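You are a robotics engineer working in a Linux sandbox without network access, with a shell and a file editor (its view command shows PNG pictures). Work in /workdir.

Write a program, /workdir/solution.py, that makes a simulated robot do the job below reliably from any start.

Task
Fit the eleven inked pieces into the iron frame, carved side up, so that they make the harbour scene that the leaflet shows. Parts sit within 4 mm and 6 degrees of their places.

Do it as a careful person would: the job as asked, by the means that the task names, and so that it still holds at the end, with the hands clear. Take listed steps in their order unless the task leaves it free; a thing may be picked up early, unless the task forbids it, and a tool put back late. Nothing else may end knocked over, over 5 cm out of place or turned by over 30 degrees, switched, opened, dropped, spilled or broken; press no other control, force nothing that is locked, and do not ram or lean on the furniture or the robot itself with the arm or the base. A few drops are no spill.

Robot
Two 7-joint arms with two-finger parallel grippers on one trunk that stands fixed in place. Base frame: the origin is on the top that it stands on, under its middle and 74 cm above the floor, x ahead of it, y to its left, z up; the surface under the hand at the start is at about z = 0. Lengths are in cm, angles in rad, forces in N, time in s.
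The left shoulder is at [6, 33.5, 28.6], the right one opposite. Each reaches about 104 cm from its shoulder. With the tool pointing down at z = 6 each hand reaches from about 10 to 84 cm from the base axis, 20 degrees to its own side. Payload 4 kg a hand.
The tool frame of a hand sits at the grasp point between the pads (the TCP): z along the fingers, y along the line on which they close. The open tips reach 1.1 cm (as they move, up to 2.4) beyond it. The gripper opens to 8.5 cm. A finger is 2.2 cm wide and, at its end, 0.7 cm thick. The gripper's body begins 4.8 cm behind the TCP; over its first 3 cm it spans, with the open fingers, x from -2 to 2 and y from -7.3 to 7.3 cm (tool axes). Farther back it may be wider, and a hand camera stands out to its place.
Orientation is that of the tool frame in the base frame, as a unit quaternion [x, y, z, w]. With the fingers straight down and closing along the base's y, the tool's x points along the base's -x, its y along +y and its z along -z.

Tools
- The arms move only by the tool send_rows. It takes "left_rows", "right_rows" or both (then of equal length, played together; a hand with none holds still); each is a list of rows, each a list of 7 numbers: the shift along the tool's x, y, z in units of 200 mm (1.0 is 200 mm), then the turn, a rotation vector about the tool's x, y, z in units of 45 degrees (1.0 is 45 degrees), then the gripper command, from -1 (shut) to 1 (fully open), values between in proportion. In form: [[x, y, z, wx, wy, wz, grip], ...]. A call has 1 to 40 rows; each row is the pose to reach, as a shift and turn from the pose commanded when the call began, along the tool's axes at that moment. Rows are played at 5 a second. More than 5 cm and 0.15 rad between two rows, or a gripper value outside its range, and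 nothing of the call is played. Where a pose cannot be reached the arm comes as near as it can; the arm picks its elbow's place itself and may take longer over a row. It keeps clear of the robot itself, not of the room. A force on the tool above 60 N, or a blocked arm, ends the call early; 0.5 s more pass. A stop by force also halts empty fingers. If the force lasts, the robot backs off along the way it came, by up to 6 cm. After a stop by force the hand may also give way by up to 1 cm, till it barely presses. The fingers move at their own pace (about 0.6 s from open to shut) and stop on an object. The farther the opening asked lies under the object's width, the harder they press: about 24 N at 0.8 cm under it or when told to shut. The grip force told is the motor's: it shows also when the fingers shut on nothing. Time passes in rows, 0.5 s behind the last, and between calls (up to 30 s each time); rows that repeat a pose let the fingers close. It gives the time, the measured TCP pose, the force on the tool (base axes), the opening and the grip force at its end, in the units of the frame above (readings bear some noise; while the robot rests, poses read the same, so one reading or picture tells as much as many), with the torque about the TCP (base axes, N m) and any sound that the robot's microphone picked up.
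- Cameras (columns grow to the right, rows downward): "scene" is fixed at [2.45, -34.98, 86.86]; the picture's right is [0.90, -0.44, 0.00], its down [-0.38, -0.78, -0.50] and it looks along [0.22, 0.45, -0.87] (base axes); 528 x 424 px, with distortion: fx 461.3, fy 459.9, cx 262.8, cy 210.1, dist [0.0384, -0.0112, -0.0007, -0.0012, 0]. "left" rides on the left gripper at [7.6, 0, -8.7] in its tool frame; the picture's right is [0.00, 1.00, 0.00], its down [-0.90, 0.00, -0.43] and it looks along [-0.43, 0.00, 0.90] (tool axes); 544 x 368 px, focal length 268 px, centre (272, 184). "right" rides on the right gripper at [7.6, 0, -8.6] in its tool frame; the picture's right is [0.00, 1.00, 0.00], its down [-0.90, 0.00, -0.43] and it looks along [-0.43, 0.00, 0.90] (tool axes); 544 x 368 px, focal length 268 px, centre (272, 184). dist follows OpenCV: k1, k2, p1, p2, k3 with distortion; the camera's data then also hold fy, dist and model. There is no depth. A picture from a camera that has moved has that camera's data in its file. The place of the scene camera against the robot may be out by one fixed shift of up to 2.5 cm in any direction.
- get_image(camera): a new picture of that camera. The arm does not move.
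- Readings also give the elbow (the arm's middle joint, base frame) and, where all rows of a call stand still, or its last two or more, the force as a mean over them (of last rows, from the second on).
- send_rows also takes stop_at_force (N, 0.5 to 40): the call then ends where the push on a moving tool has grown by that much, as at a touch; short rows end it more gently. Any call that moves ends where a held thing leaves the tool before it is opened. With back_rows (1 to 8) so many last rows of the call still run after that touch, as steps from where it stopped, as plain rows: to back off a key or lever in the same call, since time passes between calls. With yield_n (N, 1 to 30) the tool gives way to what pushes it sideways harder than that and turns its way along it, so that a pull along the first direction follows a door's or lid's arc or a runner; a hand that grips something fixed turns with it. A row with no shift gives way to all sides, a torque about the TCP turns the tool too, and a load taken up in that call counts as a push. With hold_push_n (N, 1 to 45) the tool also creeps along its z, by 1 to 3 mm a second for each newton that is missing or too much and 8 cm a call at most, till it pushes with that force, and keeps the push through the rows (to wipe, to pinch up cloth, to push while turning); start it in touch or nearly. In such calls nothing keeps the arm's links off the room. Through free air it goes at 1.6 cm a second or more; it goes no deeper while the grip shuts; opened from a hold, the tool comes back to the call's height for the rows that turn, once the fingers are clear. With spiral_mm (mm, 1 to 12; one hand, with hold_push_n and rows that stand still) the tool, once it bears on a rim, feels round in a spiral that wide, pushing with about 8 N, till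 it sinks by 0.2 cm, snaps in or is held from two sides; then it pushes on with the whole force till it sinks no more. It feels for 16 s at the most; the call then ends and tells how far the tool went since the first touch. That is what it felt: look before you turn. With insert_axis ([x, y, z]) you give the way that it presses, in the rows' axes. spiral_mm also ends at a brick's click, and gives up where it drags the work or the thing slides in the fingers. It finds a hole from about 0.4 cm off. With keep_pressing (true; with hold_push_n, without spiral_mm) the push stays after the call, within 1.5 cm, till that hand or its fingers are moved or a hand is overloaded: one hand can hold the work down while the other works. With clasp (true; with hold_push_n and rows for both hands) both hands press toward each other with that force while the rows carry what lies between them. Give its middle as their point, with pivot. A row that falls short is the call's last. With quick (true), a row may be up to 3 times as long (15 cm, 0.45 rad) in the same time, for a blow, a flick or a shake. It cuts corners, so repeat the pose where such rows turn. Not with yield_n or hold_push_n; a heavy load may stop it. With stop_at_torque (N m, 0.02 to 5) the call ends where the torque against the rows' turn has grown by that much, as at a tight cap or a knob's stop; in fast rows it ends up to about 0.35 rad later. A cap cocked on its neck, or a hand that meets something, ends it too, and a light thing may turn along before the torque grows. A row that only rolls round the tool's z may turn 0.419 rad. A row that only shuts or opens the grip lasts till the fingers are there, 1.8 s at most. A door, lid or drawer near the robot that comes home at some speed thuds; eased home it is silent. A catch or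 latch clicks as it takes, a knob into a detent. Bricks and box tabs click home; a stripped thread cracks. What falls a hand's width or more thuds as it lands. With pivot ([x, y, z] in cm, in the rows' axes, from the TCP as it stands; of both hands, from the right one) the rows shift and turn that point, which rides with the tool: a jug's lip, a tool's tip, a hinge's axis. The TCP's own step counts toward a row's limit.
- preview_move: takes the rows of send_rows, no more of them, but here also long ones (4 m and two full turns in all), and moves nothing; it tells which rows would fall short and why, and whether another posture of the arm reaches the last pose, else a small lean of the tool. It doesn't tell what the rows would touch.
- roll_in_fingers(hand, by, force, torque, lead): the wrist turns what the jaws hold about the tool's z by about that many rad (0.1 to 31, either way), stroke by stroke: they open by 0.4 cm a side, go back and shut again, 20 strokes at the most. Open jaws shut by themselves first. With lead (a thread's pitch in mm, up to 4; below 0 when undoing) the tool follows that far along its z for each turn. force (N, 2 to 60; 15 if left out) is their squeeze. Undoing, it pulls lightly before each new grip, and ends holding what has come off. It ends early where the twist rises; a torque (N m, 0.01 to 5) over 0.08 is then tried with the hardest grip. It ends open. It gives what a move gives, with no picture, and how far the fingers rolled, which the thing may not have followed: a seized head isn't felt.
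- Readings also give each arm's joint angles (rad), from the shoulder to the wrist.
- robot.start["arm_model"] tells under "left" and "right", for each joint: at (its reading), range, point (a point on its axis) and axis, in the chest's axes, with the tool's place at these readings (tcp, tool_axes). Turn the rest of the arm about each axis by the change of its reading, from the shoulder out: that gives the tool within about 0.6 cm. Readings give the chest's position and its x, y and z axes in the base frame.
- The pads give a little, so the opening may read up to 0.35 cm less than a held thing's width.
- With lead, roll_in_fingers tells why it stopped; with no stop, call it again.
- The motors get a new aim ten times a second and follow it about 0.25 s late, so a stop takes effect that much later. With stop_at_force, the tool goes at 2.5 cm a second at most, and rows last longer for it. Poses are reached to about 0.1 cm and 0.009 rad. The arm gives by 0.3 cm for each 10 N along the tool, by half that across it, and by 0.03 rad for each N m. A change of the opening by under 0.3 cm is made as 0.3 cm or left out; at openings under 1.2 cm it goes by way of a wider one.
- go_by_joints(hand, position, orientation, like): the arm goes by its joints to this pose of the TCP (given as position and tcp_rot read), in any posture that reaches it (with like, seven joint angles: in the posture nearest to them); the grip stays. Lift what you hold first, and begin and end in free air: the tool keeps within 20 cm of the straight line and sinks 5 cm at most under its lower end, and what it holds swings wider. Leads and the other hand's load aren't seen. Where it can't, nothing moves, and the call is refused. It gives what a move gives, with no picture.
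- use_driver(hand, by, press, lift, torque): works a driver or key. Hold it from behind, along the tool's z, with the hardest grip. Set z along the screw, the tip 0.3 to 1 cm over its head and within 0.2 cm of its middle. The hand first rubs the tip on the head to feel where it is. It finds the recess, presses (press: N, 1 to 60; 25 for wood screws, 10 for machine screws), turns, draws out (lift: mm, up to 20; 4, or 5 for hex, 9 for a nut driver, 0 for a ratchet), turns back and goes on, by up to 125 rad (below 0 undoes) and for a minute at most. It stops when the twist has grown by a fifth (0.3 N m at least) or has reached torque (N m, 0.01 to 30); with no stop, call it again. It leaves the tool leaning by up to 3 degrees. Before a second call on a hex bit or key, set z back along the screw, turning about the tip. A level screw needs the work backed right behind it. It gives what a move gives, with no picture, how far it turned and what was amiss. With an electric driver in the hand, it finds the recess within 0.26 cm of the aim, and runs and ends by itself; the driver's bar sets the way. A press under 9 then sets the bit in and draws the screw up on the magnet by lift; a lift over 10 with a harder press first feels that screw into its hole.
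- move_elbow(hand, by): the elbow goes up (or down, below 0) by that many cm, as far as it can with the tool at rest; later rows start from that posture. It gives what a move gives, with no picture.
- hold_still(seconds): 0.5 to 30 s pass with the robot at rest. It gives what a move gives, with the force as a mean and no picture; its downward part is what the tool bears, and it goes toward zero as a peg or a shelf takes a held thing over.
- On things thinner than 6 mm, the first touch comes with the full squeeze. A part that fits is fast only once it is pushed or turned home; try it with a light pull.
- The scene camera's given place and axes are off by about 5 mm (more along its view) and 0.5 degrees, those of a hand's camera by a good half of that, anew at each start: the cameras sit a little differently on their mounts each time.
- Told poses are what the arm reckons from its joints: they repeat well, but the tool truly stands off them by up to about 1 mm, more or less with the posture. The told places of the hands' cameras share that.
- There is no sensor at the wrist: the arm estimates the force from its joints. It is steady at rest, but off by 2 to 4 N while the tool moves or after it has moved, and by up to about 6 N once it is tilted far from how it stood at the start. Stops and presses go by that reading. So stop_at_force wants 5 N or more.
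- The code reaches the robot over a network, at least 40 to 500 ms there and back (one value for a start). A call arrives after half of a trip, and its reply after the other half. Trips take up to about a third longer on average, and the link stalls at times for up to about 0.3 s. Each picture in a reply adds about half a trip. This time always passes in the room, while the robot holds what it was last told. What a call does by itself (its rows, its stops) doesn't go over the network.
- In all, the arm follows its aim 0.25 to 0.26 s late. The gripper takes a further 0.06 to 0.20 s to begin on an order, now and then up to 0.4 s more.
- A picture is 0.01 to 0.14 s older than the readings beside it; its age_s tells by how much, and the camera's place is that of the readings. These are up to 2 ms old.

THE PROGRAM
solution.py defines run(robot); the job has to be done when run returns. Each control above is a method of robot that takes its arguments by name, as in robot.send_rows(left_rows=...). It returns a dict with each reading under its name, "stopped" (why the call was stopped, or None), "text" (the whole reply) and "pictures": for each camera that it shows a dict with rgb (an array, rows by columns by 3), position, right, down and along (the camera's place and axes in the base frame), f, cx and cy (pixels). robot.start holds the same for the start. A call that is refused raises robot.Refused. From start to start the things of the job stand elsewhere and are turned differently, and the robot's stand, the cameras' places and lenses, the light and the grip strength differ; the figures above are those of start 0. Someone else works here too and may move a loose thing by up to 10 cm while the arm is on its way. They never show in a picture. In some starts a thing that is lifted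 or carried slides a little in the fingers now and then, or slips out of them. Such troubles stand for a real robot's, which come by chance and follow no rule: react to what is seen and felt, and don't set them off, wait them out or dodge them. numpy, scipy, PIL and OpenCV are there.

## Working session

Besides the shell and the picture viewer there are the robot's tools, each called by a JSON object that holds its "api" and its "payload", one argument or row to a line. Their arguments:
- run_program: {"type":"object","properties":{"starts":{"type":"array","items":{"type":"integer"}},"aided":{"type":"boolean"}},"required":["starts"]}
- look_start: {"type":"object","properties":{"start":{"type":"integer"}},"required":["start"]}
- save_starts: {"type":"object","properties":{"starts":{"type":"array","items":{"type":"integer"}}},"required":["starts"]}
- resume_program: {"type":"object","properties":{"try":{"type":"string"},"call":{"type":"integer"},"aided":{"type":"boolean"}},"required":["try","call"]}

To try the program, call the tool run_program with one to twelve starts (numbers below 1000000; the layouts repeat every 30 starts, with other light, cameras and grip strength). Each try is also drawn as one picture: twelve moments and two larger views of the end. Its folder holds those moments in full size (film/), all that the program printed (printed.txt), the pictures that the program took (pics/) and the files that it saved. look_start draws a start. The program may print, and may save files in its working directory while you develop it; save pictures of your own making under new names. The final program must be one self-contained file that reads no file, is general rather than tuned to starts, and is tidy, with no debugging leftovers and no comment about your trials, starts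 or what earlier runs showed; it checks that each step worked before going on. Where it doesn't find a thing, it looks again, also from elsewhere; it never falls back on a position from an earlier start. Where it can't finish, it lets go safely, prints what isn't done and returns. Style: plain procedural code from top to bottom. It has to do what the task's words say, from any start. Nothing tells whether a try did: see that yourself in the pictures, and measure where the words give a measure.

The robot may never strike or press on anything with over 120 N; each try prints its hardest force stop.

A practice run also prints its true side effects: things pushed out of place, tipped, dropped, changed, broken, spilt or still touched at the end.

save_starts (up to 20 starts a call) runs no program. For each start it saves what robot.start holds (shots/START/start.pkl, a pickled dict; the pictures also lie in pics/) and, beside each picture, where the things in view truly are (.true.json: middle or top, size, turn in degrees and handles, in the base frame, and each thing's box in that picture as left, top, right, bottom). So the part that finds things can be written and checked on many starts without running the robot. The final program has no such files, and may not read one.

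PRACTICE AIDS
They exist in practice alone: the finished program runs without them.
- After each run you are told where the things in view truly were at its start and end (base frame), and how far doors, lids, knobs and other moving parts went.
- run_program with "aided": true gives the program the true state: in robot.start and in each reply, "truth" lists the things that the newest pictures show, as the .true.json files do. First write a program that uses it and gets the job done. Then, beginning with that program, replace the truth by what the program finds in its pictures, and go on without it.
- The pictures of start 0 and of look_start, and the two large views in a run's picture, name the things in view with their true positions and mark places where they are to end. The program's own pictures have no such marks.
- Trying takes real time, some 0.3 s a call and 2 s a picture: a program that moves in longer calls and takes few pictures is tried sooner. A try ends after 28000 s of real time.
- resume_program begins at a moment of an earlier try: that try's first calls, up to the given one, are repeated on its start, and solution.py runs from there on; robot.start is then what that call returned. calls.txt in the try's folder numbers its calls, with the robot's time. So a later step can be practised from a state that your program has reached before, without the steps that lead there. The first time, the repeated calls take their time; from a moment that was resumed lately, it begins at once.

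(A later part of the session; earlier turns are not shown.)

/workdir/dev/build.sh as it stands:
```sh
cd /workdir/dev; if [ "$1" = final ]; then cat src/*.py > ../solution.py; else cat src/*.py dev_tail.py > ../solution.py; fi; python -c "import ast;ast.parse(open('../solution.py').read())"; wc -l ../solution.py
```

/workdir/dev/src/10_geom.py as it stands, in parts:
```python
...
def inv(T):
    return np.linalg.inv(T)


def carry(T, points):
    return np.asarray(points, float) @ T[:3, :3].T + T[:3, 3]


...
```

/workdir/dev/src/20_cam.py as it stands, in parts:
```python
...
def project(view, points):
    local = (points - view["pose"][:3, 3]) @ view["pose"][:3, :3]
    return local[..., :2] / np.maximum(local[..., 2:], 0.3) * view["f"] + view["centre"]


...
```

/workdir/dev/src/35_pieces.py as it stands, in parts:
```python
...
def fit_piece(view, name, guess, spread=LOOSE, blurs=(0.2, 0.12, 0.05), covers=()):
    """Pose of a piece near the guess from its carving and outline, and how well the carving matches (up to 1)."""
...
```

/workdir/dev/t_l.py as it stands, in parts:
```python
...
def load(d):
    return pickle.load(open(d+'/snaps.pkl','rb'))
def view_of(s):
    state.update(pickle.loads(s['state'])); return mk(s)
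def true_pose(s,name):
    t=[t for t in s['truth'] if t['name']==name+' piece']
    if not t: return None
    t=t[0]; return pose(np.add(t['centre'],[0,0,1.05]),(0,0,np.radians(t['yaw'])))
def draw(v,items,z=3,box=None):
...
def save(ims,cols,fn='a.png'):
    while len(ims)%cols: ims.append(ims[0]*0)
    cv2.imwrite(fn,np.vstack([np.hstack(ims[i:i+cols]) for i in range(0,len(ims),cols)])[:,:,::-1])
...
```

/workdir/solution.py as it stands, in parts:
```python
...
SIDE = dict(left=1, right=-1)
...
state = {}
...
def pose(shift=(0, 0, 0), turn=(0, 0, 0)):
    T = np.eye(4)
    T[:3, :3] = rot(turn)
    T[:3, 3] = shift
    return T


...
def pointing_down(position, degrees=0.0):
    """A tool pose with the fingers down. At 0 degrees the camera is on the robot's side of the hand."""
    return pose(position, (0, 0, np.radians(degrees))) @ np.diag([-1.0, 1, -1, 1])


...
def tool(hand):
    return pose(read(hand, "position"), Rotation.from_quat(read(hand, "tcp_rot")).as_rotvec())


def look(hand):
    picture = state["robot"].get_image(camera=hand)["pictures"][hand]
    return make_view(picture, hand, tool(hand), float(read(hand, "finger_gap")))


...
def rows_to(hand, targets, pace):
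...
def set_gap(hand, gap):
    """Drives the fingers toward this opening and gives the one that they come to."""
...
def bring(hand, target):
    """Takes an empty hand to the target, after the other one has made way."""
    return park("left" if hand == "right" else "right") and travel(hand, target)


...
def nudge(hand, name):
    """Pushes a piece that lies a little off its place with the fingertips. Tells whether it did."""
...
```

{"api": "run_program", "payload": {
  "starts": [0,13,24,25],
  "aided": true
}}

```text
start 0: the program ran to its end; ended at 648 s after 312 calls; force stops 0; side effects: none; picture: runs/009_start0/film.png
truly, at the start (base frame, cm): iron frame middle [35.0, 9.0, 1.6], turned -90.0 degrees; reed piece middle [44.7, -7.4, 2.0], turned -38.0 degrees; wave piece middle [36.9, 45.0, 1.6], turned -136.0 degrees; fish piece middle [21.4, -22.2, 1.5], turned -156.0 degrees; pebble piece middle [47.8, 16.3, 2.0], turned 60.0 degrees; hill piece middle [26.8, 32.9, 2.0], turned 138.0 degrees; boat piece middle [44.9, -16.0, 2.0], turned -113.0 degrees; tower piece middle [37.1, 24.3, 2.0], turned -12.0 degrees; cloud piece middle [48.1, 1.1, 2.0], turned 22.0 degrees; gull piece middle [19.4, 22.4, 1.1], turned -49.0 degrees; sun piece middle [23.9, -8.6, 2.0], turned -146.0 degrees; ray piece middle [39.0, 36.3, 2.0], turned 50.0 degrees; puzzle block leaflet middle [63.7, 17.0, 13.3], turned -93.0 degrees; puzzle work board middle [37.5, 9.0, 0.5], turned -90.0 degrees; yellow t-shirt middle [47.2, -39.7, 3.5], its own corners (two of the hem, then the upper outer ends) [[39.5, -40.4, 0.5], [46.7, -39.5, 0.6], [52.3, -49.8, 0.5], [41.8, -32.2, 0.5]], the middle of its top edge [55.8, -42.1, 0.9], 21% lying open;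 washing tub middle [47.0, -41.0, 4.3], turned -90.0 degrees
truly, at the end (base frame, cm): iron frame middle [35.0, 9.0, 1.6], turned -90.0 degrees; reed piece middle [30.8, 15.1, 2.4], turned -90.0 degrees; wave piece middle [30.8, 11.3, 2.4], turned -90.0 degrees; fish piece middle [30.9, 6.9, 2.4], turned -90.0 degrees; pebble piece middle [30.8, 2.9, 2.4], turned -90.0 degrees; hill piece middle [35.1, 14.5, 2.4], turned -90.0 degrees; boat piece middle [35.0, 9.1, 2.4], turned -90.0 degrees; tower piece middle [35.1, 3.6, 2.4], turned -90.0 degrees; cloud piece middle [39.2, 15.1, 2.4], turned -90.0 degrees; gull piece middle [39.2, 11.3, 2.4], turned -90.0 degrees; sun piece middle [39.3, 6.7, 2.4], turned -90.0 degrees; ray piece middle [39.2, 2.9, 2.4], turned -90.0 degrees; yellow t-shirt middle [47.2, -39.7, 3.5], its own corners (two of the hem, then the upper outer ends) [[39.5, -40.4, 0.5], [46.7, -39.5, 0.6], [52.3, -49.8, 0.5], [41.8, -32.2, 0.5]], the middle of its top edge [55.8, -42.1, 0.9], 21% lying open; washing tub middle [47.0, -41.0, 4.3], turned -90.0 degrees; puzzle work board middle [37.5, 9.0, 0.5], turned -90.0 degrees; puzzle block leaflet middle [63.7, 17.0, 13.3], turned -93.0 degrees
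All pieces are in place.

start 13: the program ran to its end; ended at 572 s after 256 calls; force stops 0; side effects: none; picture: runs/009_start13/film.png
truly, at the start (base frame, cm): iron frame middle [25.0, -1.0, 1.6], turned -90.0 degrees; reed piece middle [27.5, -17.5, 2.0], turned -82.0 degrees; wave piece middle [41.2, 33.8, 1.8], turned 11.0 degrees; fish piece middle [14.8, -27.3, 2.0], turned 143.0 degrees; pebble piece middle [39.0, 6.4, 2.0], turned -48.0 degrees; hill piece middle [16.1, 24.6, 2.0], turned 131.0 degrees; boat piece middle [39.2, -30.3, 2.0], turned -81.0 degrees; tower piece middle [37.0, 15.5, 2.0], turned -98.0 degrees; cloud piece middle [37.0, -17.5, 2.0], turned -6.0 degrees; gull piece middle [6.7, 17.4, 1.1], turned -89.0 degrees; sun piece middle [10.3, 3.5, 1.1], turned -85.0 degrees; ray piece middle [27.2, 29.8, 2.0], turned 43.0 degrees; puzzle block leaflet middle [53.8, -1.0, 13.3], turned -90.0 degrees; yellow t-shirt middle [37.3, -49.7, 3.5], its own corners (two of the hem, then the upper outer ends) [[29.5, -50.4, 0.5], [36.7, -49.4, 0.6], [42.4, -59.8, 0.5], [31.9, -42.1, 0.5]], the middle of its top edge [45.8, -52.1, 0.9], 21% lying open; puzzle work board middle [27.5, -1.0, 0.5], turned -90.0 degrees; washing tub middle [37.0, -51.0, 4.3], turned -90.0 degrees
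truly, at the end (base frame, cm): iron frame middle [25.0, -1.0, 1.6], turned -90.0 degrees; reed piece middle [20.9, 5.0, 2.4], turned -90.0 degrees; wave piece middle [20.8, 1.2, 2.4], turned -90.0 degrees; fish piece middle [20.9, -3.0, 2.4], turned -90.0 degrees; pebble piece middle [20.8, -7.0, 2.4], turned -90.0 degrees; hill piece middle [25.1, 4.5, 2.4], turned -90.0 degrees; boat piece middle [25.0, -0.9, 2.4], turned -90.0 degrees; tower piece middle [25.0, -6.4, 2.4], turned -90.0 degrees; cloud piece middle [29.2, 5.1, 2.4], turned -90.0 degrees; gull piece middle [29.2, 1.2, 2.4], turned -90.0 degrees; sun piece middle [29.2, -3.2, 2.4], turned -90.0 degrees; ray piece middle [29.2, -7.1, 2.4], turned -90.0 degrees; yellow t-shirt middle [37.3, -49.7, 3.5], its own corners (two of the hem, then the upper outer ends) [[29.5, -50.4, 0.5], [36.7, -49.4, 0.6], [42.4, -59.8, 0.5], [31.9, -42.1, 0.5]], the middle of its top edge [45.8, -52.1, 0.9], 21% lying open; washing tub middle [37.0, -51.0, 4.3], turned -90.0 degrees; puzzle work board middle [27.5, -1.0, 0.5], turned -90.0 degrees
All pieces are in place.

start 24: the program ran to its end; ended at 927 s after 417 calls; force stops 0; side effects: none; picture: runs/009_start24/film.png
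truly, at the start (base frame, cm): iron frame middle [30.0, 9.0, 1.6], turned -90.0 degrees; reed piece middle [30.6, -10.0, 2.0], turned -83.0 degrees; wave piece middle [46.7, 45.8, 1.1], turned -151.0 degrees; fish piece middle [17.4, -21.7, 1.7], turned 35.0 degrees; pebble piece middle [31.2, 24.1, 2.0], turned 123.0 degrees; hill piece middle [17.2, 33.5, 1.7], turned 34.0 degrees; boat piece middle [34.8, -19.6, 2.0], turned -148.0 degrees; tower piece middle [43.6, 27.9, 2.0], turned 95.0 degrees; cloud piece middle [42.7, 3.2, 2.0], turned -142.0 degrees; gull piece middle [11.9, 25.5, 1.1], turned -88.0 degrees; sun piece middle [9.5, 0.4, 1.1], turned 33.0 degrees; ray piece middle [29.5, 40.0, 2.0], turned 81.0 degrees; yellow t-shirt middle [42.2, -39.7, 3.5], its own corners (two of the hem, then the upper outer ends) [[34.5, -40.4, 0.5], [41.7, -39.5, 0.6], [47.3, -49.8, 0.5], [36.8, -32.2, 0.5]], the middle of its top edge [50.8, -42.1, 0.9], 21% lying open; washing tub middle [42.0, -41.0, 4.3], turned -90.0 degrees; puzzle block leaflet middle [59.1, 7.3, 13.3], turned -90.0 degrees; puzzle work board middle [32.5, 9.0, 0.5], turned -90.0 degrees
truly, at the end (base frame, cm): iron frame middle [30.0, 9.0, 1.6], turned -90.0 degrees; reed piece middle [25.9, 15.0, 2.4], turned -90.0 degrees; wave piece middle [25.8, 11.2, 2.4], turned -90.0 degrees; fish piece middle [25.8, 7.0, 2.4], turned -90.0 degrees; pebble piece middle [25.9, 2.9, 2.4], turned -91.0 degrees; hill piece middle [30.0, 14.4, 2.4], turned -90.0 degrees; boat piece middle [30.0, 9.0, 2.4], turned -91.0 degrees; tower piece middle [30.1, 3.6, 2.4], turned -90.0 degrees; cloud piece middle [34.2, 15.1, 2.4], turned -90.0 degrees; gull piece middle [34.3, 11.3, 2.4], turned -90.0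 degrees; sun piece middle [34.3, 6.8, 2.4], turned -90.0 degrees; ray piece middle [34.2, 3.0, 2.4], turned -90.0 degrees; yellow t-shirt middle [42.2, -39.7, 3.5], its own corners (two of the hem, then the upper outer ends) [[34.5, -40.4, 0.5], [41.7, -39.5, 0.6], [47.3, -49.8, 0.5], [36.8, -32.2, 0.5]], the middle of its top edge [50.8, -42.1, 0.9], 21% lying open; washing tub middle [42.0, -41.0, 4.3], turned -90.0 degrees; puzzle work board middle [32.5, 9.0, 0.5], turned -90.0 degrees
All pieces are in place.

start 25: the program ran to its end; ended at 4039 s after 1168 calls; force stops 0; side effects: none; picture: runs/009_start25/film.png
truly, at the start (base frame, cm): iron frame middle [19.3, -2.5, 1.6], turned 95.0 degrees; reed piece middle [43.3, 3.6, 2.0], turned 25.0 degrees; wave piece middle [34.0, 35.6, 1.5], turned -54.0 degrees; fish piece middle [21.7, -30.4, 2.0], turned -98.0 degrees; pebble piece middle [32.5, 15.5, 2.0], turned -102.0 degrees; hill piece middle [16.9, 23.1, 1.7], turned 170.0 degrees; boat piece middle [31.8, -33.2, 2.0], turned -15.0 degrees; tower piece middle [42.0, 13.5, 2.0], turned -81.0 degrees; cloud piece middle [33.1, -2.8, 2.0], turned -178.0 degrees; gull piece middle [16.3, 14.9, 1.5], turned -25.0 degrees; sun piece middle [27.3, -20.5, 2.0], turned 25.0 degrees; ray piece middle [29.9, 24.9, 2.0], turned 15.0 degrees; puzzle block leaflet middle [58.1, 1.0, 13.3], turned -90.0 degrees; yellow t-shirt middle [42.2, -49.7, 3.5], its own corners (two of the hem, then the upper outer ends) [[34.5, -50.4, 0.5], [41.7, -49.5, 0.6], [47.3, -59.8, 0.5], [36.8, -42.2, 0.5]], the middle of its top edge [50.8, -52.1, 0.9], 21% lying open; washing tub middle [42.0, -51.0, 4.3], turned -90.0 degrees; puzzle work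 board middle [32.5, -1.0, 0.5], turned -90.0 degrees
truly, at the end (base frame, cm): iron frame middle [19.3, -2.5, 1.6], turned 95.0 degrees; reed piece middle [44.0, 3.1, 2.0], turned 18.0 degrees; wave piece middle [34.3, 36.8, 1.1], turned -55.0 degrees; fish piece middle [15.4, -4.7, 2.4], turned -85.0 degrees; pebble piece middle [15.7, -8.7, 2.4], turned -85.0 degrees; hill piece middle [18.8, 2.9, 2.4], turned -85.0 degrees; boat piece middle [19.3, -2.5, 2.4], turned -85.0 degrees; tower piece middle [19.8, -7.9, 2.4], turned -85.0 degrees; cloud piece middle [23.0, 3.9, 2.4], turned -85.0 degrees; gull piece middle [23.3, 0.1, 2.4], turned -85.0 degrees; sun piece middle [23.7, -4.3, 2.4], turned -85.0 degrees; ray piece middle [24.0, -8.1, 2.4], turned -85.0 degrees; yellow t-shirt middle [42.2, -49.7, 3.5], its own corners (two of the hem, then the upper outer ends) [[34.5, -50.4, 0.5], [41.7, -49.5, 0.6], [47.3, -59.8, 0.5], [36.8, -42.2, 0.5]], the middle of its top edge [50.8, -52.1, 0.9], 21% lying open; washing tub middle [42.0, -51.0, 4.3], turned -90.0 degrees; puzzle work board middle [32.5, -1.0, 0.5], turned -90.0 degrees
Not done: these pieces are not in place: reed, wave
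```

```bash
cd /workdir; cp solution.py dev/sol_009.py; cat > dev/sumlog.sh <<'E'
# usage: sumlog.sh rundir  : the notable lines of a log
grep -h "STOP\|SOUND\|REFUSED\|PREVIEW\|MOVED\|> False\|-> None $\|nudge.*True\|look_for\|set_down [rl]\|cpu\|Error\|fit_in [a-z]" $1/log.txt | grep -v "set_down -> None\|nudge -> False\|fit_in -> True" | sed 's/  */ /g' | cut -c1-${2:-130}
E
for s in 0 13 24; do echo == $s; sh dev/sumlog.sh runs/009_start$s 110; done
```

```text
== 0
 147.2 fit_in cloud
 211.9 fit_in gull
 236.4 fit_in sun
 247.8 see_piece view sun -> False 
 247.8 look_for sun left
 252.3 look_for -> True 
 266.1 STOP call 92 go_by_joints stopped (left hand): the held thing left the tool; the commanded pose is now 
 268.9 travel left <39.07 6.51 8.92 h-89.7 s0.3> (sun <0.08 0.03 1.52 h-0.0 s0.2>) -> False 
 268.9 place -> False 
 280.8 STOP call 101 send_rows stopped in row 7 (left hand): the held thing left the tool; the commanded pose 
 282.9 glide left <37.84 1.81 6.05 h-118.9 s15.8> <37.84 1.81 7.15 h-118.9 s15.8> <37.80 2.76 10.52 h-118.9 s1
 282.9 pick -> None 
 308.5 fit_in ray
 317.4 MOVED wave <36.86 45.33 2.73 h-135.3 s13.5> <37.11 45.26 2.87 h-135.9 s11.7> ([37.0, 45.0, 1.6], -136.0
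 326.1 STOP call 128 go_by_joints stopped (left hand): the held thing left the tool; the commanded pose is now
 328.6 travel left <39.03 2.15 8.87 h-89.8 s0.2> (ray <-0.44 0.04 1.48 h-0.1 s0.2>) -> False 
 328.6 place -> False 
 355.1 fit_in hill
 360.7 REFUSED go_by_joints it found no way there; nothing moved
 360.7 REFUSED go_by_joints it found no way there; nothing moved
 360.7 REFUSED go_by_joints it found no way there; nothing moved
 360.7 REFUSED go_by_joints it found no way there; nothing moved
 360.7 REFUSED go_by_joints it found no way there; nothing moved
 360.7 travel right <27.21 32.86 9.51 h-42.4 s0.0> -> False 
 360.7 REFUSED go_by_joints it found no way there; nothing moved
 360.7 REFUSED go_by_joints it found no way there; nothing moved
 360.7 REFUSED go_by_joints it found no way there; nothing moved
 360.7 REFUSED go_by_joints it found no way there; nothing moved
 360.7 REFUSED go_by_joints it found no way there; nothing moved
 360.7 travel right <27.21 32.86 9.51 h137.6 s0.0> -> False 
 360.7 REFUSED go_by_joints it found no way there; nothing moved
 360.7 REFUSED go_by_joints it found no way there; nothing moved
 360.7 REFUSED go_by_joints it found no way there; nothing moved
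 360.7 REFUSED go_by_joints it found no way there; nothing moved
 360.7 REFUSED go_by_joints it found no way there; nothing moved
 360.7 travel right <27.21 32.86 9.76 h-42.4 s0.0> -> False 
 360.7 REFUSED go_by_joints it found no way there; nothing moved
 360.7 REFUSED go_by_joints it found no way there; nothing moved
 360.7 REFUSED go_by_joints it found no way there; nothing moved
 360.7 REFUSED go_by_joints it found no way there; nothing moved
 360.7 REFUSED go_by_joints it found no way there; nothing moved
 360.7 travel right <27.21 32.86 9.76 h137.6 s0.0> -> False 
 360.7 REFUSED go_by_joints it found no way there; nothing moved
 360.7 REFUSED go_by_joints it found no way there; nothing moved
 360.7 REFUSED go_by_joints it found no way there; nothing moved
 360.7 REFUSED go_by_joints it found no way there; nothing moved
 360.7 REFUSED go_by_joints it found no way there; nothing moved
 360.7 REFUSED go_by_joints it found no way there; nothing moved
 360.7 travel right <28.32 31.85 8.85 h137.6 s12.0> -> False 
 360.7 REFUSED go_by_joints it found no way there; nothing moved
 360.7 REFUSED go_by_joints it found no way there; nothing moved
 360.7 REFUSED go_by_joints it found no way there; nothing moved
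 360.7 REFUSED go_by_joints it found no way there; nothing moved
 360.7 REFUSED go_by_joints it found no way there; nothing moved
 360.7 travel right <27.21 32.86 9.01 h137.6 s0.0> -> False 
 392.2 set_down left hill <-0.48 -0.04 1.12 h-179.9 s12.2>
 447.2 fit_in boat
 472.1 fit_in tower
 506.4 fit_in reed
 534.0 fit_in wave
 565.0 fit_in fish
 594.3 fit_in pebble
 647.4 cpu 93.097960715
== 13
 171.8 fit_in cloud
 227.7 fit_in gull
 266.1 fit_in sun
 281.1 set_down right sun <-0.49 0.15 1.02 h93.4 s23.9>
 312.3 MOVED reed <27.24 -17.49 3.00 h-81.8 s0.0> <27.53 -17.71 3.00 h-81.8 s0.0> ([27.5, -17.5, 2.0], -82.0, 
 312.3 fit_in ray
 341.5 fit_in hill
 369.4 fit_in boat
 394.4 fit_in tower
 420.9 fit_in reed
 441.6 fit_in wave
 466.6 fit_in fish
 483.6 set_down left fish <-0.25 0.02 0.99 h-89.8 s11.8>
 518.7 fit_in pebble
 571.6 cpu 83.796205006
== 24
 168.8 fit_in cloud
 212.8 STOP call 52 go_by_joints stopped (left hand): the held thing left the tool; the commanded pose is now 
 215.4 travel left <33.93 14.77 8.87 h-90.0 s0.4> (cloud <0.17 -0.09 1.48 h0.4 s0.3>) -> False 
 215.4 place -> False 
 233.4 STOP call 63 go_by_joints stopped (right hand): the held thing left the tool; the commanded pose is now
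 236.2 travel right <34.05 14.95 8.88 h90.0 s0.3> (cloud <-0.24 -0.01 1.50 h180.0 s0.0>) -> False 
 236.2 place -> False 
 255.2 nudge -> True 
 273.3 nudge -> True 
 273.3 fit_in gull
 295.4 set_down right gull <-0.28 -0.01 1.02 h0.2 s12.0>
 319.1 STOP call 108 go_by_joints stopped (right hand): the held thing left the tool; the commanded pose is no
 321.2 travel right <34.00 10.64 8.89 h-89.6 s0.0> (gull <-0.11 -0.03 1.51 h0.3 s0.3>) -> False 
 321.2 place -> False 
 345.1 fit_in sun
 362.7 set_down right sun <-0.29 0.02 1.07 h0.1 s24.1>
 362.7 travel right <23.00 -6.68 8.21 h32.7 s23.5> (sun <-0.18 0.05 0.86 h-0.3 s23.5>) -> False 
 362.7 travel right <23.00 -8.68 8.21 h32.7 s23.5> (sun <-0.18 0.05 0.86 h-0.3 s23.5>) -> False 
 362.7 travel right <23.00 -10.68 8.21 h32.7 s23.5> (sun <-0.18 0.05 0.86 h-0.3 s23.5>) -> False 
 362.7 travel right <23.00 -12.68 8.21 h32.7 s23.5> (sun <-0.18 0.05 0.86 h-0.3 s23.5>) -> False 
 362.7 travel right <23.00 -14.68 8.21 h32.7 s23.5> (sun <-0.18 0.05 0.86 h-0.3 s23.5>) -> False 
 362.7 travel right <39.00 -6.68 8.21 h32.7 s23.5> (sun <-0.18 0.05 0.86 h-0.3 s23.5>) -> False 
 382.7 set_down right sun <-0.34 -0.06 1.03 h-0.1 s24.1>
 421.1 fit_in ray
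 447.9 set_down left ray <0.56 -0.02 1.06 h179.9 s12.1>
 457.6 MOVED pebble <31.21 24.26 3.00 h123.4 s0.0> <31.24 23.93 3.00 h123.0 s0.0> ([31.2, 24.1, 2.0], 124.0, 0
 468.2 PREVIEW right hand would fall short: row 2, 3, 4 (row 2: the arm would meet the other arm; short by 1.5
 468.2 in_reach right <26.81 31.25 4.51 h-143.9 s0.0> -> False 
 480.0 PREVIEW right hand would fall short: row 2, 3, 4 (row 2: the arm would meet the other arm; short by 1.5
 480.0 in_reach right <26.79 31.19 4.51 h35.9 s0.0> -> False 
 482.6 PREVIEW right hand would fall short: row 2, 3, 4 (row 2: the arm would meet the other arm; short by 1.2
 482.6 in_reach right <26.79 31.19 4.76 h35.9 s0.0> -> False 
 494.1 PREVIEW right hand would fall short: row 2, 3, 4 (row 2: the arm would meet the other arm; short by 1.3
 494.1 in_reach right <26.82 31.25 4.76 h-144.0 s0.0> -> False 
 498.5 PREVIEW right hand would fall short: row 1, 2, 3, 4 (row 1: the arm would meet the other arm; short by 
 498.5 in_reach right <26.83 31.26 4.01 h-144.0 s0.0> -> False 
 518.4 pick -> None 
 529.0 MOVED cloud <34.04 15.26 3.40 h-90.1 s0.0> <34.32 14.97 3.40 h-90.2 s0.0> ([34.0, 15.1, 2.4], -90.0, 0)
 552.1 fit_in hill
 572.9 set_down right hill <-0.06 -0.26 1.07 h0.2 s16.8>
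 601.1 set_down right hill <-0.06 -0.27 1.09 h0.1 s16.8>
 604.6 REFUSED go_by_joints it found no way there; nothing moved
 604.6 travel right <23.01 26.85 8.51 h37.5 s16.9> (hill <-0.02 -0.14 1.09 h-0.3 s16.9>) -> False 
 604.6 REFUSED go_by_joints it found no way there; nothing moved
 604.6 REFUSED go_by_joints it found no way there; nothing moved
 604.6 REFUSED go_by_joints it found no way there; nothing moved
 630.1 STOP call 282 go_by_joints stopped (right hand): the held thing left the tool; the commanded pose is no
 633.6 travel right <29.88 14.28 8.96 h-90.2 s0.1> (hill <0.20 0.05 1.54 h-0.1 s0.2>) -> False 
 633.6 place -> False 
 664.3 fit_in boat
 688.9 MOVED hill <30.08 14.45 3.40 h-89.4 s0.0> <30.06 14.11 3.99 h-89.3 s1.6> ([30.0, 14.4, 2.4], -89.0, 0)
 688.9 fit_in tower
 716.5 MOVED pebble <31.39 24.27 3.00 h123.2 s0.0> <31.17 24.05 3.00 h122.6 s0.0> ([31.3, 24.1, 2.0], 123.0, 0
 741.1 fit_in reed
 770.5 fit_in wave
 804.9 fit_in fish
 827.1 STOP call 377 send_rows stopped in row 7 (left hand): the held thing left the tool; the commanded pose 
 829.4 glide left <16.70 -21.77 4.68 h35.1 s13.0> <16.70 -21.77 5.78 h35.1 s13.0> <15.91 -21.72 9.19 h35.1 s13
 829.4 pick -> None 
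 862.6 fit_in pebble
 926.6 cpu 112.503105489
```

```bash
cd /workdir; sh dev/sumlog.sh runs/009_start25 120 | head -75
```

```text
 184.1 fit_in cloud
 244.2 fit_in gull
 285.4 fit_in sun
 303.9 MOVED boat <31.79 -33.08 3.00 h-14.9 s0.0> <31.86 -33.44 3.00 h-14.9 s0.0> ([31.8, -33.2, 2.0], -15.0, 0)
 327.9 fit_in ray
 363.6 fit_in hill
 377.6 set_down right hill <0.50 0.03 1.09 h-0.1 s11.8>
 424.5 fit_in boat
 430.6 REFUSED go_by_joints it found no way there; nothing moved
 430.6 REFUSED go_by_joints it found no way there; nothing moved
 430.6 REFUSED go_by_joints it found no way there; nothing moved
 430.6 REFUSED go_by_joints it found no way there; nothing moved
 430.6 REFUSED go_by_joints it found no way there; nothing moved
 430.6 REFUSED go_by_joints it found no way there; nothing moved
 430.6 travel left <32.23 -32.07 8.47 h-104.9 s12.0> -> False 
 446.7 set_down right boat <-0.24 -0.01 0.65 h89.9 s11.9>
 495.2 fit_in tower
 510.0 pick -> None 
 533.6 fit_in reed
 554.6 set_down right reed <-0.28 -0.02 1.04 h179.8 s0.2>
 554.6 best_grasp reed <32.40 1.00 3.00 h24.8 s0.0> -> None 
 554.6 best_grasp reed <32.40 1.00 3.00 h69.8 s0.0> -> None 
 554.6 best_grasp reed <32.40 1.00 3.00 h-20.2 s0.0> -> None 
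 554.6 best_grasp reed <32.40 1.00 3.00 h114.8 s0.0> -> None 
 554.6 best_grasp reed <32.40 1.00 3.00 h-65.2 s0.0> -> None 
 554.6 best_grasp reed <32.40 1.00 3.00 h159.8 s0.0> -> None 
 554.6 best_grasp reed <32.40 1.00 3.00 h-110.2 s0.0> -> None 
 554.6 best_grasp reed <32.40 1.00 3.00 h-155.2 s0.0> -> None 
 554.6 best_grasp reed <32.40 3.00 3.00 h24.8 s0.0> -> None 
 554.6 best_grasp reed <32.40 3.00 3.00 h69.8 s0.0> -> None 
 554.6 best_grasp reed <32.40 3.00 3.00 h-20.2 s0.0> -> None 
 554.6 best_grasp reed <32.40 3.00 3.00 h114.8 s0.0> -> None 
 554.6 best_grasp reed <32.40 3.00 3.00 h-65.2 s0.0> -> None 
 554.6 best_grasp reed <32.40 3.00 3.00 h159.8 s0.0> -> None 
 554.6 best_grasp reed <32.40 3.00 3.00 h-110.2 s0.0> -> None 
 554.6 best_grasp reed <32.40 3.00 3.00 h-155.2 s0.0> -> None 
 554.6 best_grasp reed <34.40 1.00 3.00 h24.8 s0.0> -> None 
 554.6 best_grasp reed <34.40 1.00 3.00 h69.8 s0.0> -> None 
 554.6 best_grasp reed <34.40 1.00 3.00 h-20.2 s0.0> -> None 
 554.6 best_grasp reed <34.40 1.00 3.00 h114.8 s0.0> -> None 
 554.6 best_grasp reed <34.40 1.00 3.00 h-65.2 s0.0> -> None 
 554.6 best_grasp reed <34.40 1.00 3.00 h159.8 s0.0> -> None 
 554.6 best_grasp reed <34.40 1.00 3.00 h-110.2 s0.0> -> None 
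 554.6 best_grasp reed <34.40 1.00 3.00 h-155.2 s0.0> -> None 
 554.6 best_grasp reed <34.40 -1.00 3.00 h24.8 s0.0> -> None 
 554.6 best_grasp reed <34.40 -1.00 3.00 h69.8 s0.0> -> None 
 554.6 best_grasp reed <34.40 -1.00 3.00 h-20.2 s0.0> -> None 
 554.6 best_grasp reed <34.40 -1.00 3.00 h114.8 s0.0> -> None 
 554.6 best_grasp reed <34.40 -1.00 3.00 h-65.2 s0.0> -> None 
 554.6 best_grasp reed <34.40 -1.00 3.00 h159.8 s0.0> -> None 
 554.6 best_grasp reed <34.40 -1.00 3.00 h-110.2 s0.0> -> None 
 554.6 best_grasp reed <34.40 -1.00 3.00 h-155.2 s0.0> -> None 
 554.6 best_grasp reed <34.40 3.00 3.00 h24.8 s0.0> -> None 
 554.6 best_grasp reed <34.40 3.00 3.00 h69.8 s0.0> -> None 
 554.6 best_grasp reed <34.40 3.00 3.00 h-20.2 s0.0> -> None 
 554.6 best_grasp reed <34.40 3.00 3.00 h114.8 s0.0> -> None 
 554.6 best_grasp reed <34.40 3.00 3.00 h-65.2 s0.0> -> None 
 554.6 best_grasp reed <34.40 3.00 3.00 h159.8 s0.0> -> None 
 554.6 best_grasp reed <34.40 3.00 3.00 h-110.2 s0.0> -> None 
 554.6 best_grasp reed <34.40 3.00 3.00 h-155.2 s0.0> -> None 
 554.6 best_grasp reed <32.40 5.00 3.00 h24.8 s0.0> -> None 
 554.6 best_grasp reed <32.40 5.00 3.00 h69.8 s0.0> -> None 
 554.6 best_grasp reed <32.40 5.00 3.00 h-20.2 s0.0> -> None 
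 554.6 best_grasp reed <32.40 5.00 3.00 h114.8 s0.0> -> None 
 554.6 best_grasp reed <32.40 5.00 3.00 h-65.2 s0.0> -> None 
 554.6 best_grasp reed <32.40 5.00 3.00 h159.8 s0.0> -> None 
 554.6 best_grasp reed <32.40 5.00 3.00 h-110.2 s0.0> -> None 
 554.6 best_grasp reed <32.40 5.00 3.00 h-155.2 s0.0> -> None 
 554.6 best_grasp reed <34.40 -3.00 3.00 h24.8 s0.0> -> None 
 554.6 best_grasp reed <34.40 -3.00 3.00 h69.8 s0.0> -> None 
 554.6 best_grasp reed <34.40 -3.00 3.00 h-20.2 s0.0> -> None 
 554.6 best_grasp reed <34.40 -3.00 3.00 h114.8 s0.0> -> None 
 554.6 best_grasp reed <34.40 -3.00 3.00 h-65.2 s0.0> -> None 
 554.6 best_grasp reed <34.40 -3.00 3.00 h159.8 s0.0> -> None 
 554.6 best_grasp reed <34.40 -3.00 3.00 h-110.2 s0.0> -> None 
```

```bash
cd /workdir; ls runs/009_start25/film | head -20; grep -n -B8 -A3 "pick -> None" runs/009_start25/log.txt | head -30 | sed 's/  */ /g' | cut -c1-170; grep -n -B5 -A2 "518.4    pick -> None" runs/009_start24/log.txt | sed 's/  */ /g' | cut -c1-170; grep -B6 "MOVED hill" runs/009_start24/log.txt | grep picture
```

```text
00_0s.png
01_69s.png
02_174s.png
03_325s.png
04_500s.png
05_838s.png
06_1334s.png
07_1688s.png
08_2090s.png
09_2620s.png
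10_3271s.png
11_4039s.png
173- 495.2 fit_in -> True 
174- 495.2 fit_in tower
175- 495.2 nudge right tower
176- 495.2 nudge -> False 
177- 495.2 best_grasp tower <42.14 13.41 3.00 h-81.3 s0.0> set() -> (left (180, 0.7, 0, 0)) 
178- 501.1 #183 picture 51 left
179- 501.1 see_piece view tower -> True <42.05 13.49 3.00 h-81.2 s0.0> true ([42.0, 13.5, 2.0], -81.0, 0)
180- 501.1 pick left tower (180, 0.7, 0, 0)
181: 510.0 pick -> None 
182- 510.0 #190 picture 52 left
183- 510.0 see_piece view tower -> True <43.50 21.02 3.00 h-81.2 s0.0> true ([43.4, 20.9, 2.0], -81.0, 0)
184- 510.0 best_grasp tower <43.50 21.02 3.00 h-81.2 s0.0> set() -> (left (180, 0.7, 0, 0)) 
--
78323-3424.3 nudge right reed
78324-3424.3 nudge -> False 
78325-3424.3 best_grasp reed <43.91 2.77 3.00 h27.5 s0.0> set() -> (left (0, 1.2, 0, 0)) 
78326-3428.7 #1010 picture 236 left
78327-3428.7 see_piece view reed -> True <43.90 2.80 3.00 h27.5 s0.0> true ([43.8, 2.8, 2.0], 28.0, 0)
78328-3428.7 pick left reed (0, 1.2, 0, 0)
78329-3434.4 STOP call 1015 send_rows stopped in row 7 (left hand): the held thing left the tool; the commanded pose is now the measured one
78330-3436.9 glide left <43.67 2.68 4.41 h-152.5 s0.0> <43.67 2.68 5.51 h-152.5 s0.0> <43.67 2.68 9.01 h-152.5 s0.0> -> False 
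78331:3436.9 pick -> None 
78332-3436.9 #1016 picture 237 left
78333-3436.9 see_piece view reed -> True <44.15 2.86 3.00 h17.5 s0.0> true ([44.0, 2.8, 2.0], 18.0, 0)
78334-3436.9 best_grasp reed <44.15 2.86 3.00 h17.5 s0.0> {('left', (0, 1.2, 0, 0))} -> (right (0, 1.2, 0, 0)) 
215- 498.5 in_reach right <26.83 31.26 4.01 h-144.0 s0.0> -> False 
216- 498.5 best_grasp ray <26.60 31.09 3.00 h36.0 s0.0> {('right', (0, 0.7, 0, 0)), ('right', (0, 0.44999999999999996, 0, 0)), ('right', (0, 1.2, 0, 0)), ('right', (180, 
217- 509.5 #209 picture 57 left
218- 509.5 see_piece view ray -> True <26.56 31.01 3.00 h35.6 s0.0> true ([26.5, 31.1, 2.0], 36.0, 0)
219- 509.5 pick left ray (0, 1.2, 12, 0)
220: 518.4 pick -> None 
221- 518.4 #216 picture 58 left
222- 518.4 see_piece view ray -> True <23.69 25.47 3.00 h33.6 s0.0> true ([23.7, 25.6, 2.0], 34.0, 0)
 680.9      #311 picture 78 right
 688.9    #316 picture 79 right
```

View /workdir/runs/009_start25/film.png

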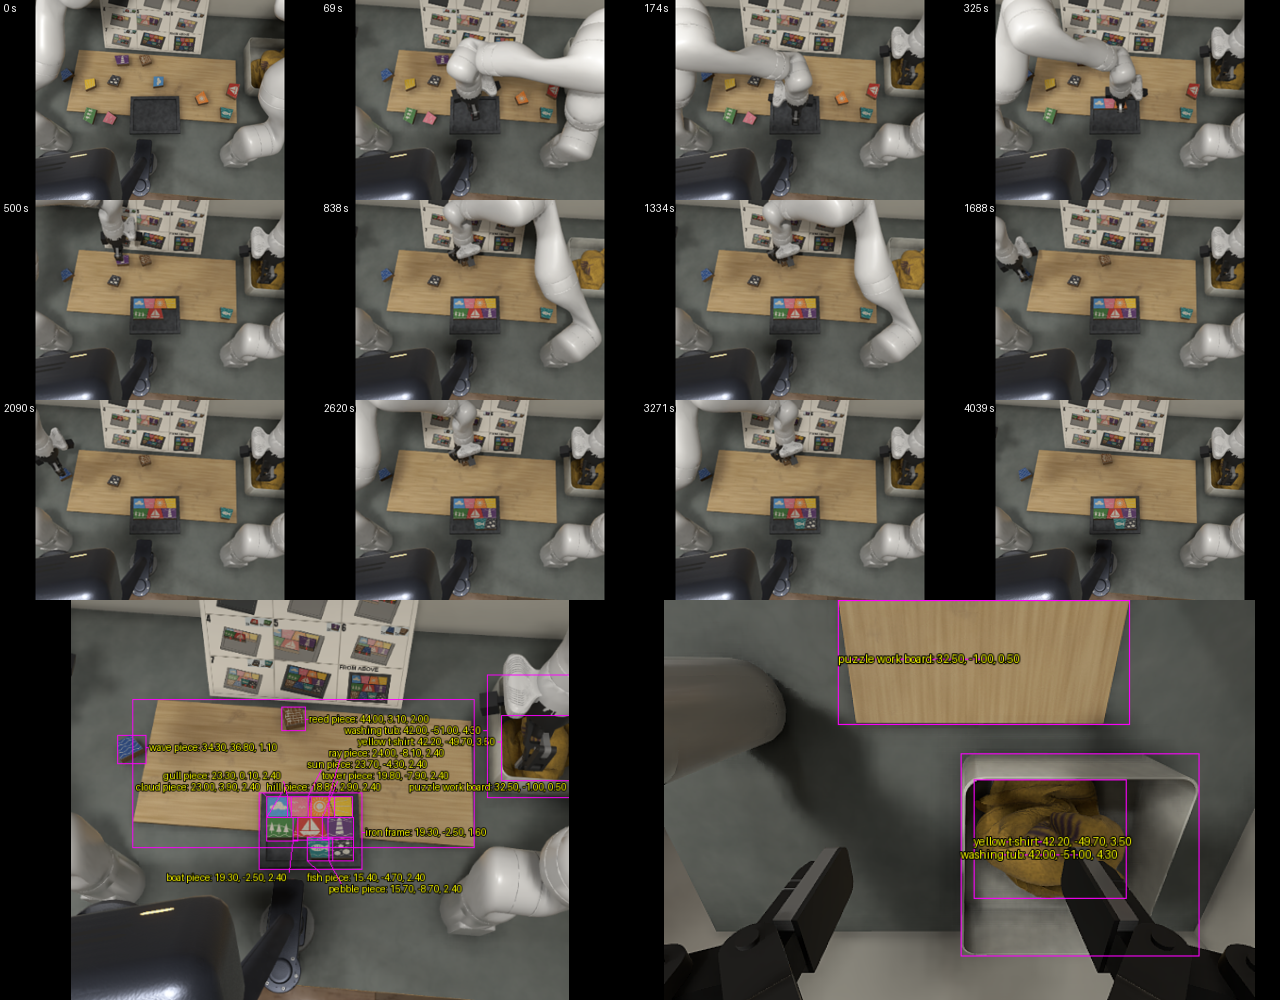

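```bash
cd /workdir/dev; cat > t_post.py <<'E'
from t_l import *
S=load('../runs/009_start25')[:70]+load('../runs/009_start24')[:50]
c=[]
for i,s in enumerate(S):
    v=view_of(s); p=project(v,np.array([[5.,0,15]]))[0]; r=np.linalg.norm(v['pose'][:3,3]-[5,0,15])
    if 30<p[0]<510 and 30<p[1]<340 and carry(inv(v['pose']),[5,0,15])[2]>3: c.append((i,v))
print([(i,v['pose'][:3,3].round()) for i,v in c])
ims=[]
for i,v in c[:4]:
    im=draw(v,[],1)
    for z in (11,15,19):
        pts=np.array([(4+5*np.cos(a),5*np.sin(a),z) for a in np.linspace(0,6.28,30)]); cv2.polylines(im,[project(v,pts).astype(np.int32)],True,(0,255,0),1)
    ims.append(im)
if ims: save(ims,2)
E
python t_post.py; python -c "
from PIL import Image
im=Image.open('../runs/009_start25/film/11_4039s.png'); print(im.size); w,h=im.size; im.crop((w//4,h//2,3*w//4,h)).resize((900,int(900*h/w))).save('b.png')"
```

```text
[(10, array([21., -9., 26.]))]
(640, 400)
```

View /workdir/dev/b.png

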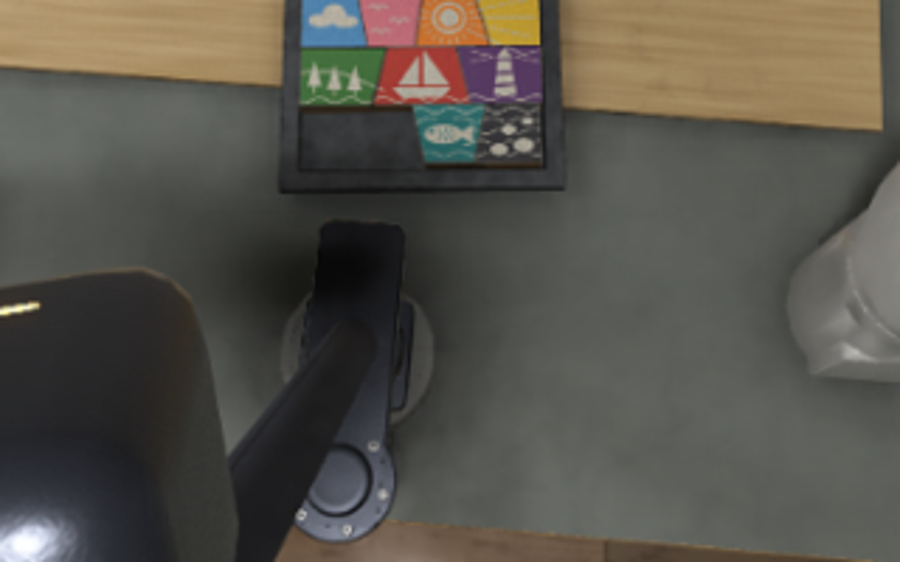

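```bash
cd /workdir/dev; cat src/*.py > ../solution.py; cat >> ../solution.py <<'E'

import pickle
def run(robot):
    start = robot.start
    state.update(robot=robot, reading=start, room={}, frame={}, pieces={}, seated=[], grip=dict.fromkeys(SIDE, 1.0),
                 bias=np.eye(4), mount={hand: np.zeros(6) for hand in SIDE},
                 model={hand: {key: np.array(start["arm_model"][hand][key], float)
                               for key in ("at", "range", "point", "axis", "tcp", "tool_axes")} for hand in SIDE})
    state["aim"] = {hand: tool(hand) for hand in SIDE}
    V = []
    def aim_at(eye, target):
        z = np.subtract(target, eye); z = z / np.linalg.norm(z); y = np.cross([0, 0, 1], z); y /= np.linalg.norm(y); y = -y
        T = np.eye(4); T[:3, :3] = np.c_[np.cross(y, z), y, z]; T[:3, 3] = eye
        return T
    for p, d in (((20, -12, 24), 160), ((18, -16, 20), 130), ((22, 0, 28), 180)):
        T = pointing_down(p, d + 180) @ pose(turn=(0, np.radians(-25), 0))
        for T in (T, pointing_down(p, d) @ pose(turn=(0, np.radians(35), 0)), pointing_down(p, d) @ pose(turn=(0, np.radians(-35), 0))):
            if bring('right', T): V.append(look('right'))
    pickle.dump(V, open('views.pkl', 'wb'))
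    for y in (0, 3, 6):
        if not bring('right', pointing_down((19, y, 5.5), 90)): print('no', y); continue
        set_gap('right', 4.8)
        T = pointing_down((9, y, 5.5), 90)
        print(y, robot.preview_move(**rows_to('right', [T], 0.5))['text'][:330])
E
```

```text
(no output)
```

{"api": "run_program", "payload": {
  "starts": [0]
}}

```text
start 0: the program ran to its end; ended at 32 s after 14 calls; force stops 0; side effects: none; picture: runs/010_start0/film.png
truly, at the start (base frame, cm): iron frame middle [35.0, 9.0, 1.6], turned -90.0 degrees; reed piece middle [44.7, -7.4, 2.0], turned -38.0 degrees; wave piece middle [36.9, 45.0, 1.6], turned -136.0 degrees; fish piece middle [21.4, -22.2, 1.5], turned -156.0 degrees; pebble piece middle [47.8, 16.3, 2.0], turned 60.0 degrees; hill piece middle [26.8, 32.9, 2.0], turned 138.0 degrees; boat piece middle [44.9, -16.0, 2.0], turned -113.0 degrees; tower piece middle [37.1, 24.3, 2.0], turned -12.0 degrees; cloud piece middle [48.1, 1.1, 2.0], turned 22.0 degrees; gull piece middle [19.4, 22.4, 1.1], turned -49.0 degrees; sun piece middle [23.9, -8.6, 2.0], turned -146.0 degrees; ray piece middle [39.0, 36.3, 2.0], turned 50.0 degrees; puzzle block leaflet middle [63.7, 17.0, 13.3], turned -93.0 degrees; puzzle work board middle [37.5, 9.0, 0.5], turned -90.0 degrees; yellow t-shirt middle [47.2, -39.7, 3.5], its own corners (two of the hem, then the upper outer ends) [[39.5, -40.4, 0.5], [46.7, -39.5, 0.6], [52.3, -49.8, 0.5], [41.8, -32.2, 0.5]], the middle of its top edge [55.8, -42.1, 0.9], 21% lying open; washing tub middle [47.0, -41.0, 4.3], turned -90.0 degrees
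truly, at the end (base frame, cm): iron frame middle [35.0, 9.0, 1.6], turned -90.0 degrees; reed piece middle [44.7, -7.4, 2.0], turned -38.0 degrees; wave piece middle [36.9, 45.0, 1.6], turned -136.0 degrees; fish piece middle [21.4, -22.2, 1.5], turned -156.0 degrees; pebble piece middle [47.8, 16.3, 2.0], turned 60.0 degrees; hill piece middle [26.8, 32.9, 2.0], turned 138.0 degrees; boat piece middle [44.9, -16.0, 2.0], turned -113.0 degrees; tower piece middle [37.1, 24.3, 2.0], turned -12.0 degrees; cloud piece middle [48.1, 1.1, 2.0], turned 22.0 degrees; gull piece middle [19.4, 22.4, 1.1], turned -49.0 degrees; ray piece middle [39.0, 36.3, 2.0], turned 50.0 degrees; puzzle work board middle [37.5, 9.0, 0.5], turned -90.0 degrees; puzzle block leaflet middle [63.7, 17.0, 13.3], turned -93.0 degrees
0 every row is in reach
3 every row is in reach
6 every row is in reach
```

```bash
cd /workdir/dev; sh build.sh; cat > t_post.py <<'E'
from t_l import *
V=pickle.load(open('../runs/010_start0/views.pkl','rb'))
ims=[]
for v in V:
    print(v['pose'][:3,3],v['pose'][:3,2])
    im=np.clip(255*(v['rgb']/255)**.6,0,255).astype('uint8').copy()
    for z in (11,19):
        pts=np.array([(4+5*np.cos(a),5*np.sin(a),z) for a in np.linspace(0,6.28,30)])
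        if carry(inv(v['pose']),pts)[:,2].min()>1: cv2.polylines(im,[project(v,pts).astype(np.int32)],True,(0,255,0),1)
    ims.append(im)
save(ims,3)
E
python t_post.py
```

```text
1307 ../solution.py
[ 30.45 -15.73  26.77] [-0.816  0.295 -0.497]
[ 25.18 -24.45  22.69] [-0.56   0.665 -0.494]
[33.09 -0.06 30.74] [-0.869  0.003 -0.495]
```

View /workdir/dev/a.png

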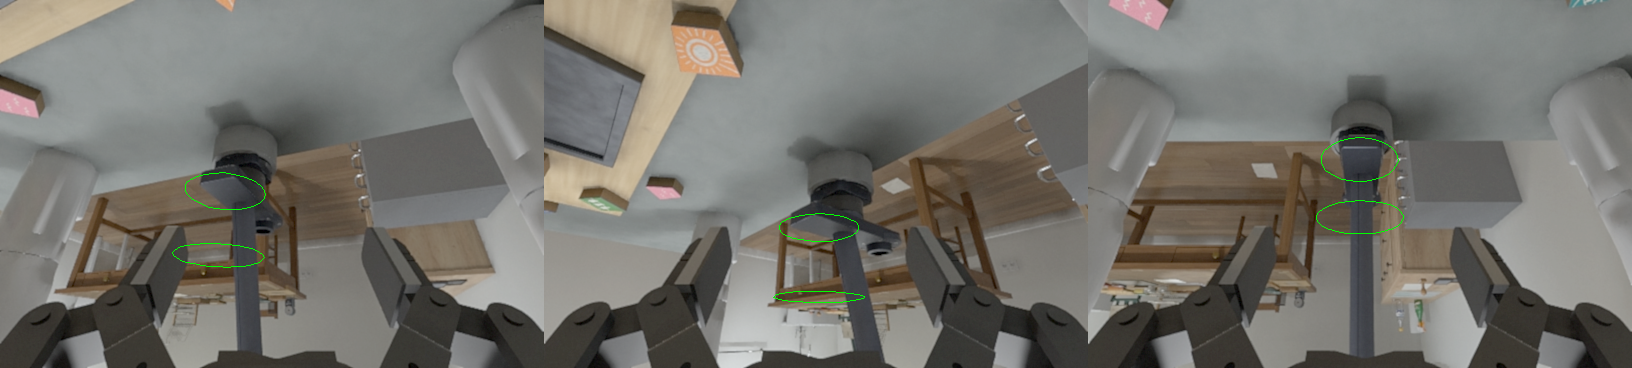

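```bash
cd /workdir/dev; cat > t_post.py <<'E'
from t_l import *
V=pickle.load(open('../runs/010_start0/views.pkl','rb'))
ims=[]
for v,(x,y) in zip(V,((190,115),(245,140),(215,90))):
    v['rgb']=255*(v['rgb']/255)**.55
    im=draw(v,[],4)
    if len(sys.argv)>1:
        X,Y,Z0,Z1=map(float,sys.argv[1:5])
        for z in (Z0,Z1):
            p=(project(v,np.array([(0,-Y,z),(X,-Y,z),(X,Y,z),(0,Y,z)]))+.5)*4; cv2.polylines(im,[p.astype(np.int32)],False,(0,255,0),1)
        for r,z in((4.6,0),(4.6,5),(2.3,20)):
            p=(project(v,np.array([(r*np.cos(a),r*np.sin(a),z) for a in np.linspace(0,6.28,30)]))+.5)*4; cv2.polylines(im,[p.astype(np.int32)],False,(255,255,0),1)
    ims.append(im[y*4:(y+160)*4,x*4:(x+120)*4])
save(ims,3)
E
python t_post.py 7.5 2.3 9 11
```

```text
(no output)
```

View /workdir/dev/a.png

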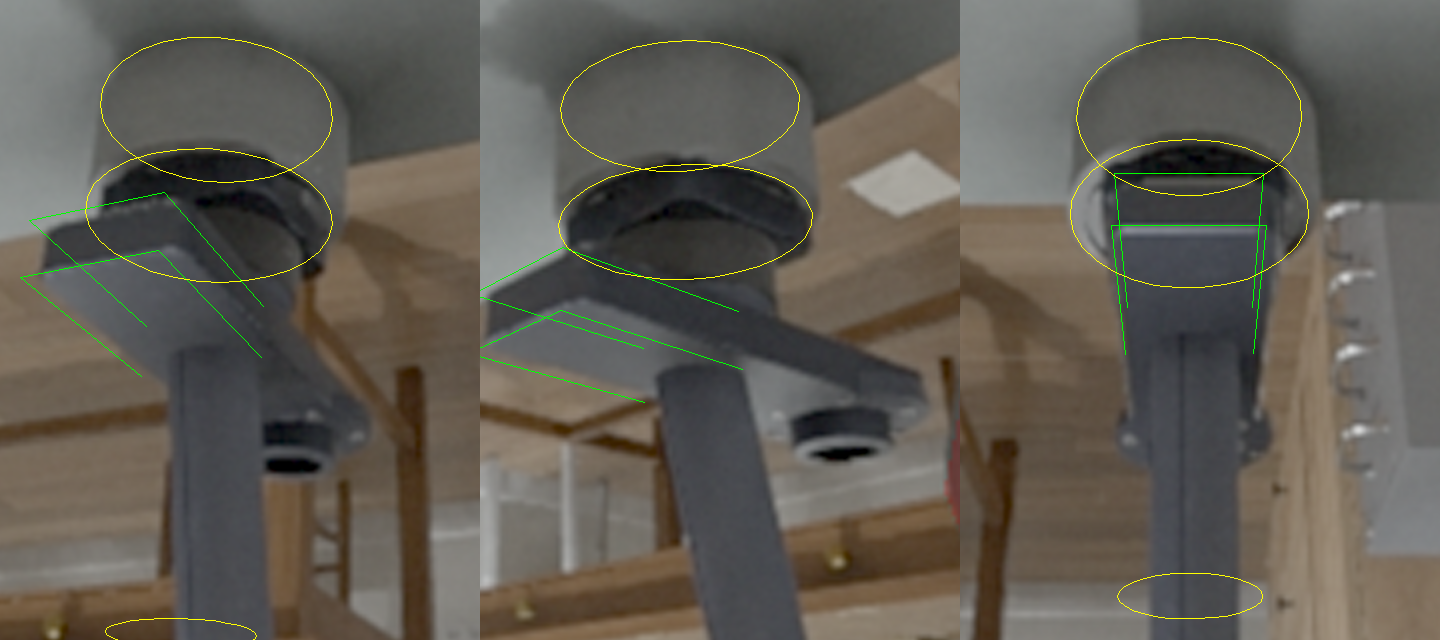

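```bash
cd /workdir/dev; python - <<'E'
from t_l import *
from PIL import Image
ims=[np.array(Image.open(f).convert('RGB').resize((544,400))) for f in ('../start0/pics/000_scene.png',glob.glob('../shots/13/pics/*scene.png')[0],'../runs/009_start24/film/'+sorted(__import__('os').listdir('../runs/009_start24/film'))[6])]
S=load('../runs/009_start24')
for i in (3,7): ims.append(cv2.resize(S[i]['pic']['rgb'],(544,400)))
v=view_of(S[79]); T=true_pose(S[79],'hill'); F,m=fit_piece(v,'hill',T); print(m,F[:3,3],T[:3,3]); ims.append(cv2.resize(draw(v,[('hill',T,(0,255,0)),('hill',F,(255,255,0))],1),(544,400)))
save(ims,3)
E
```

```text
0.9306331276893616 [30.062 14.111  3.99 ] [30.   14.4   3.45]
```

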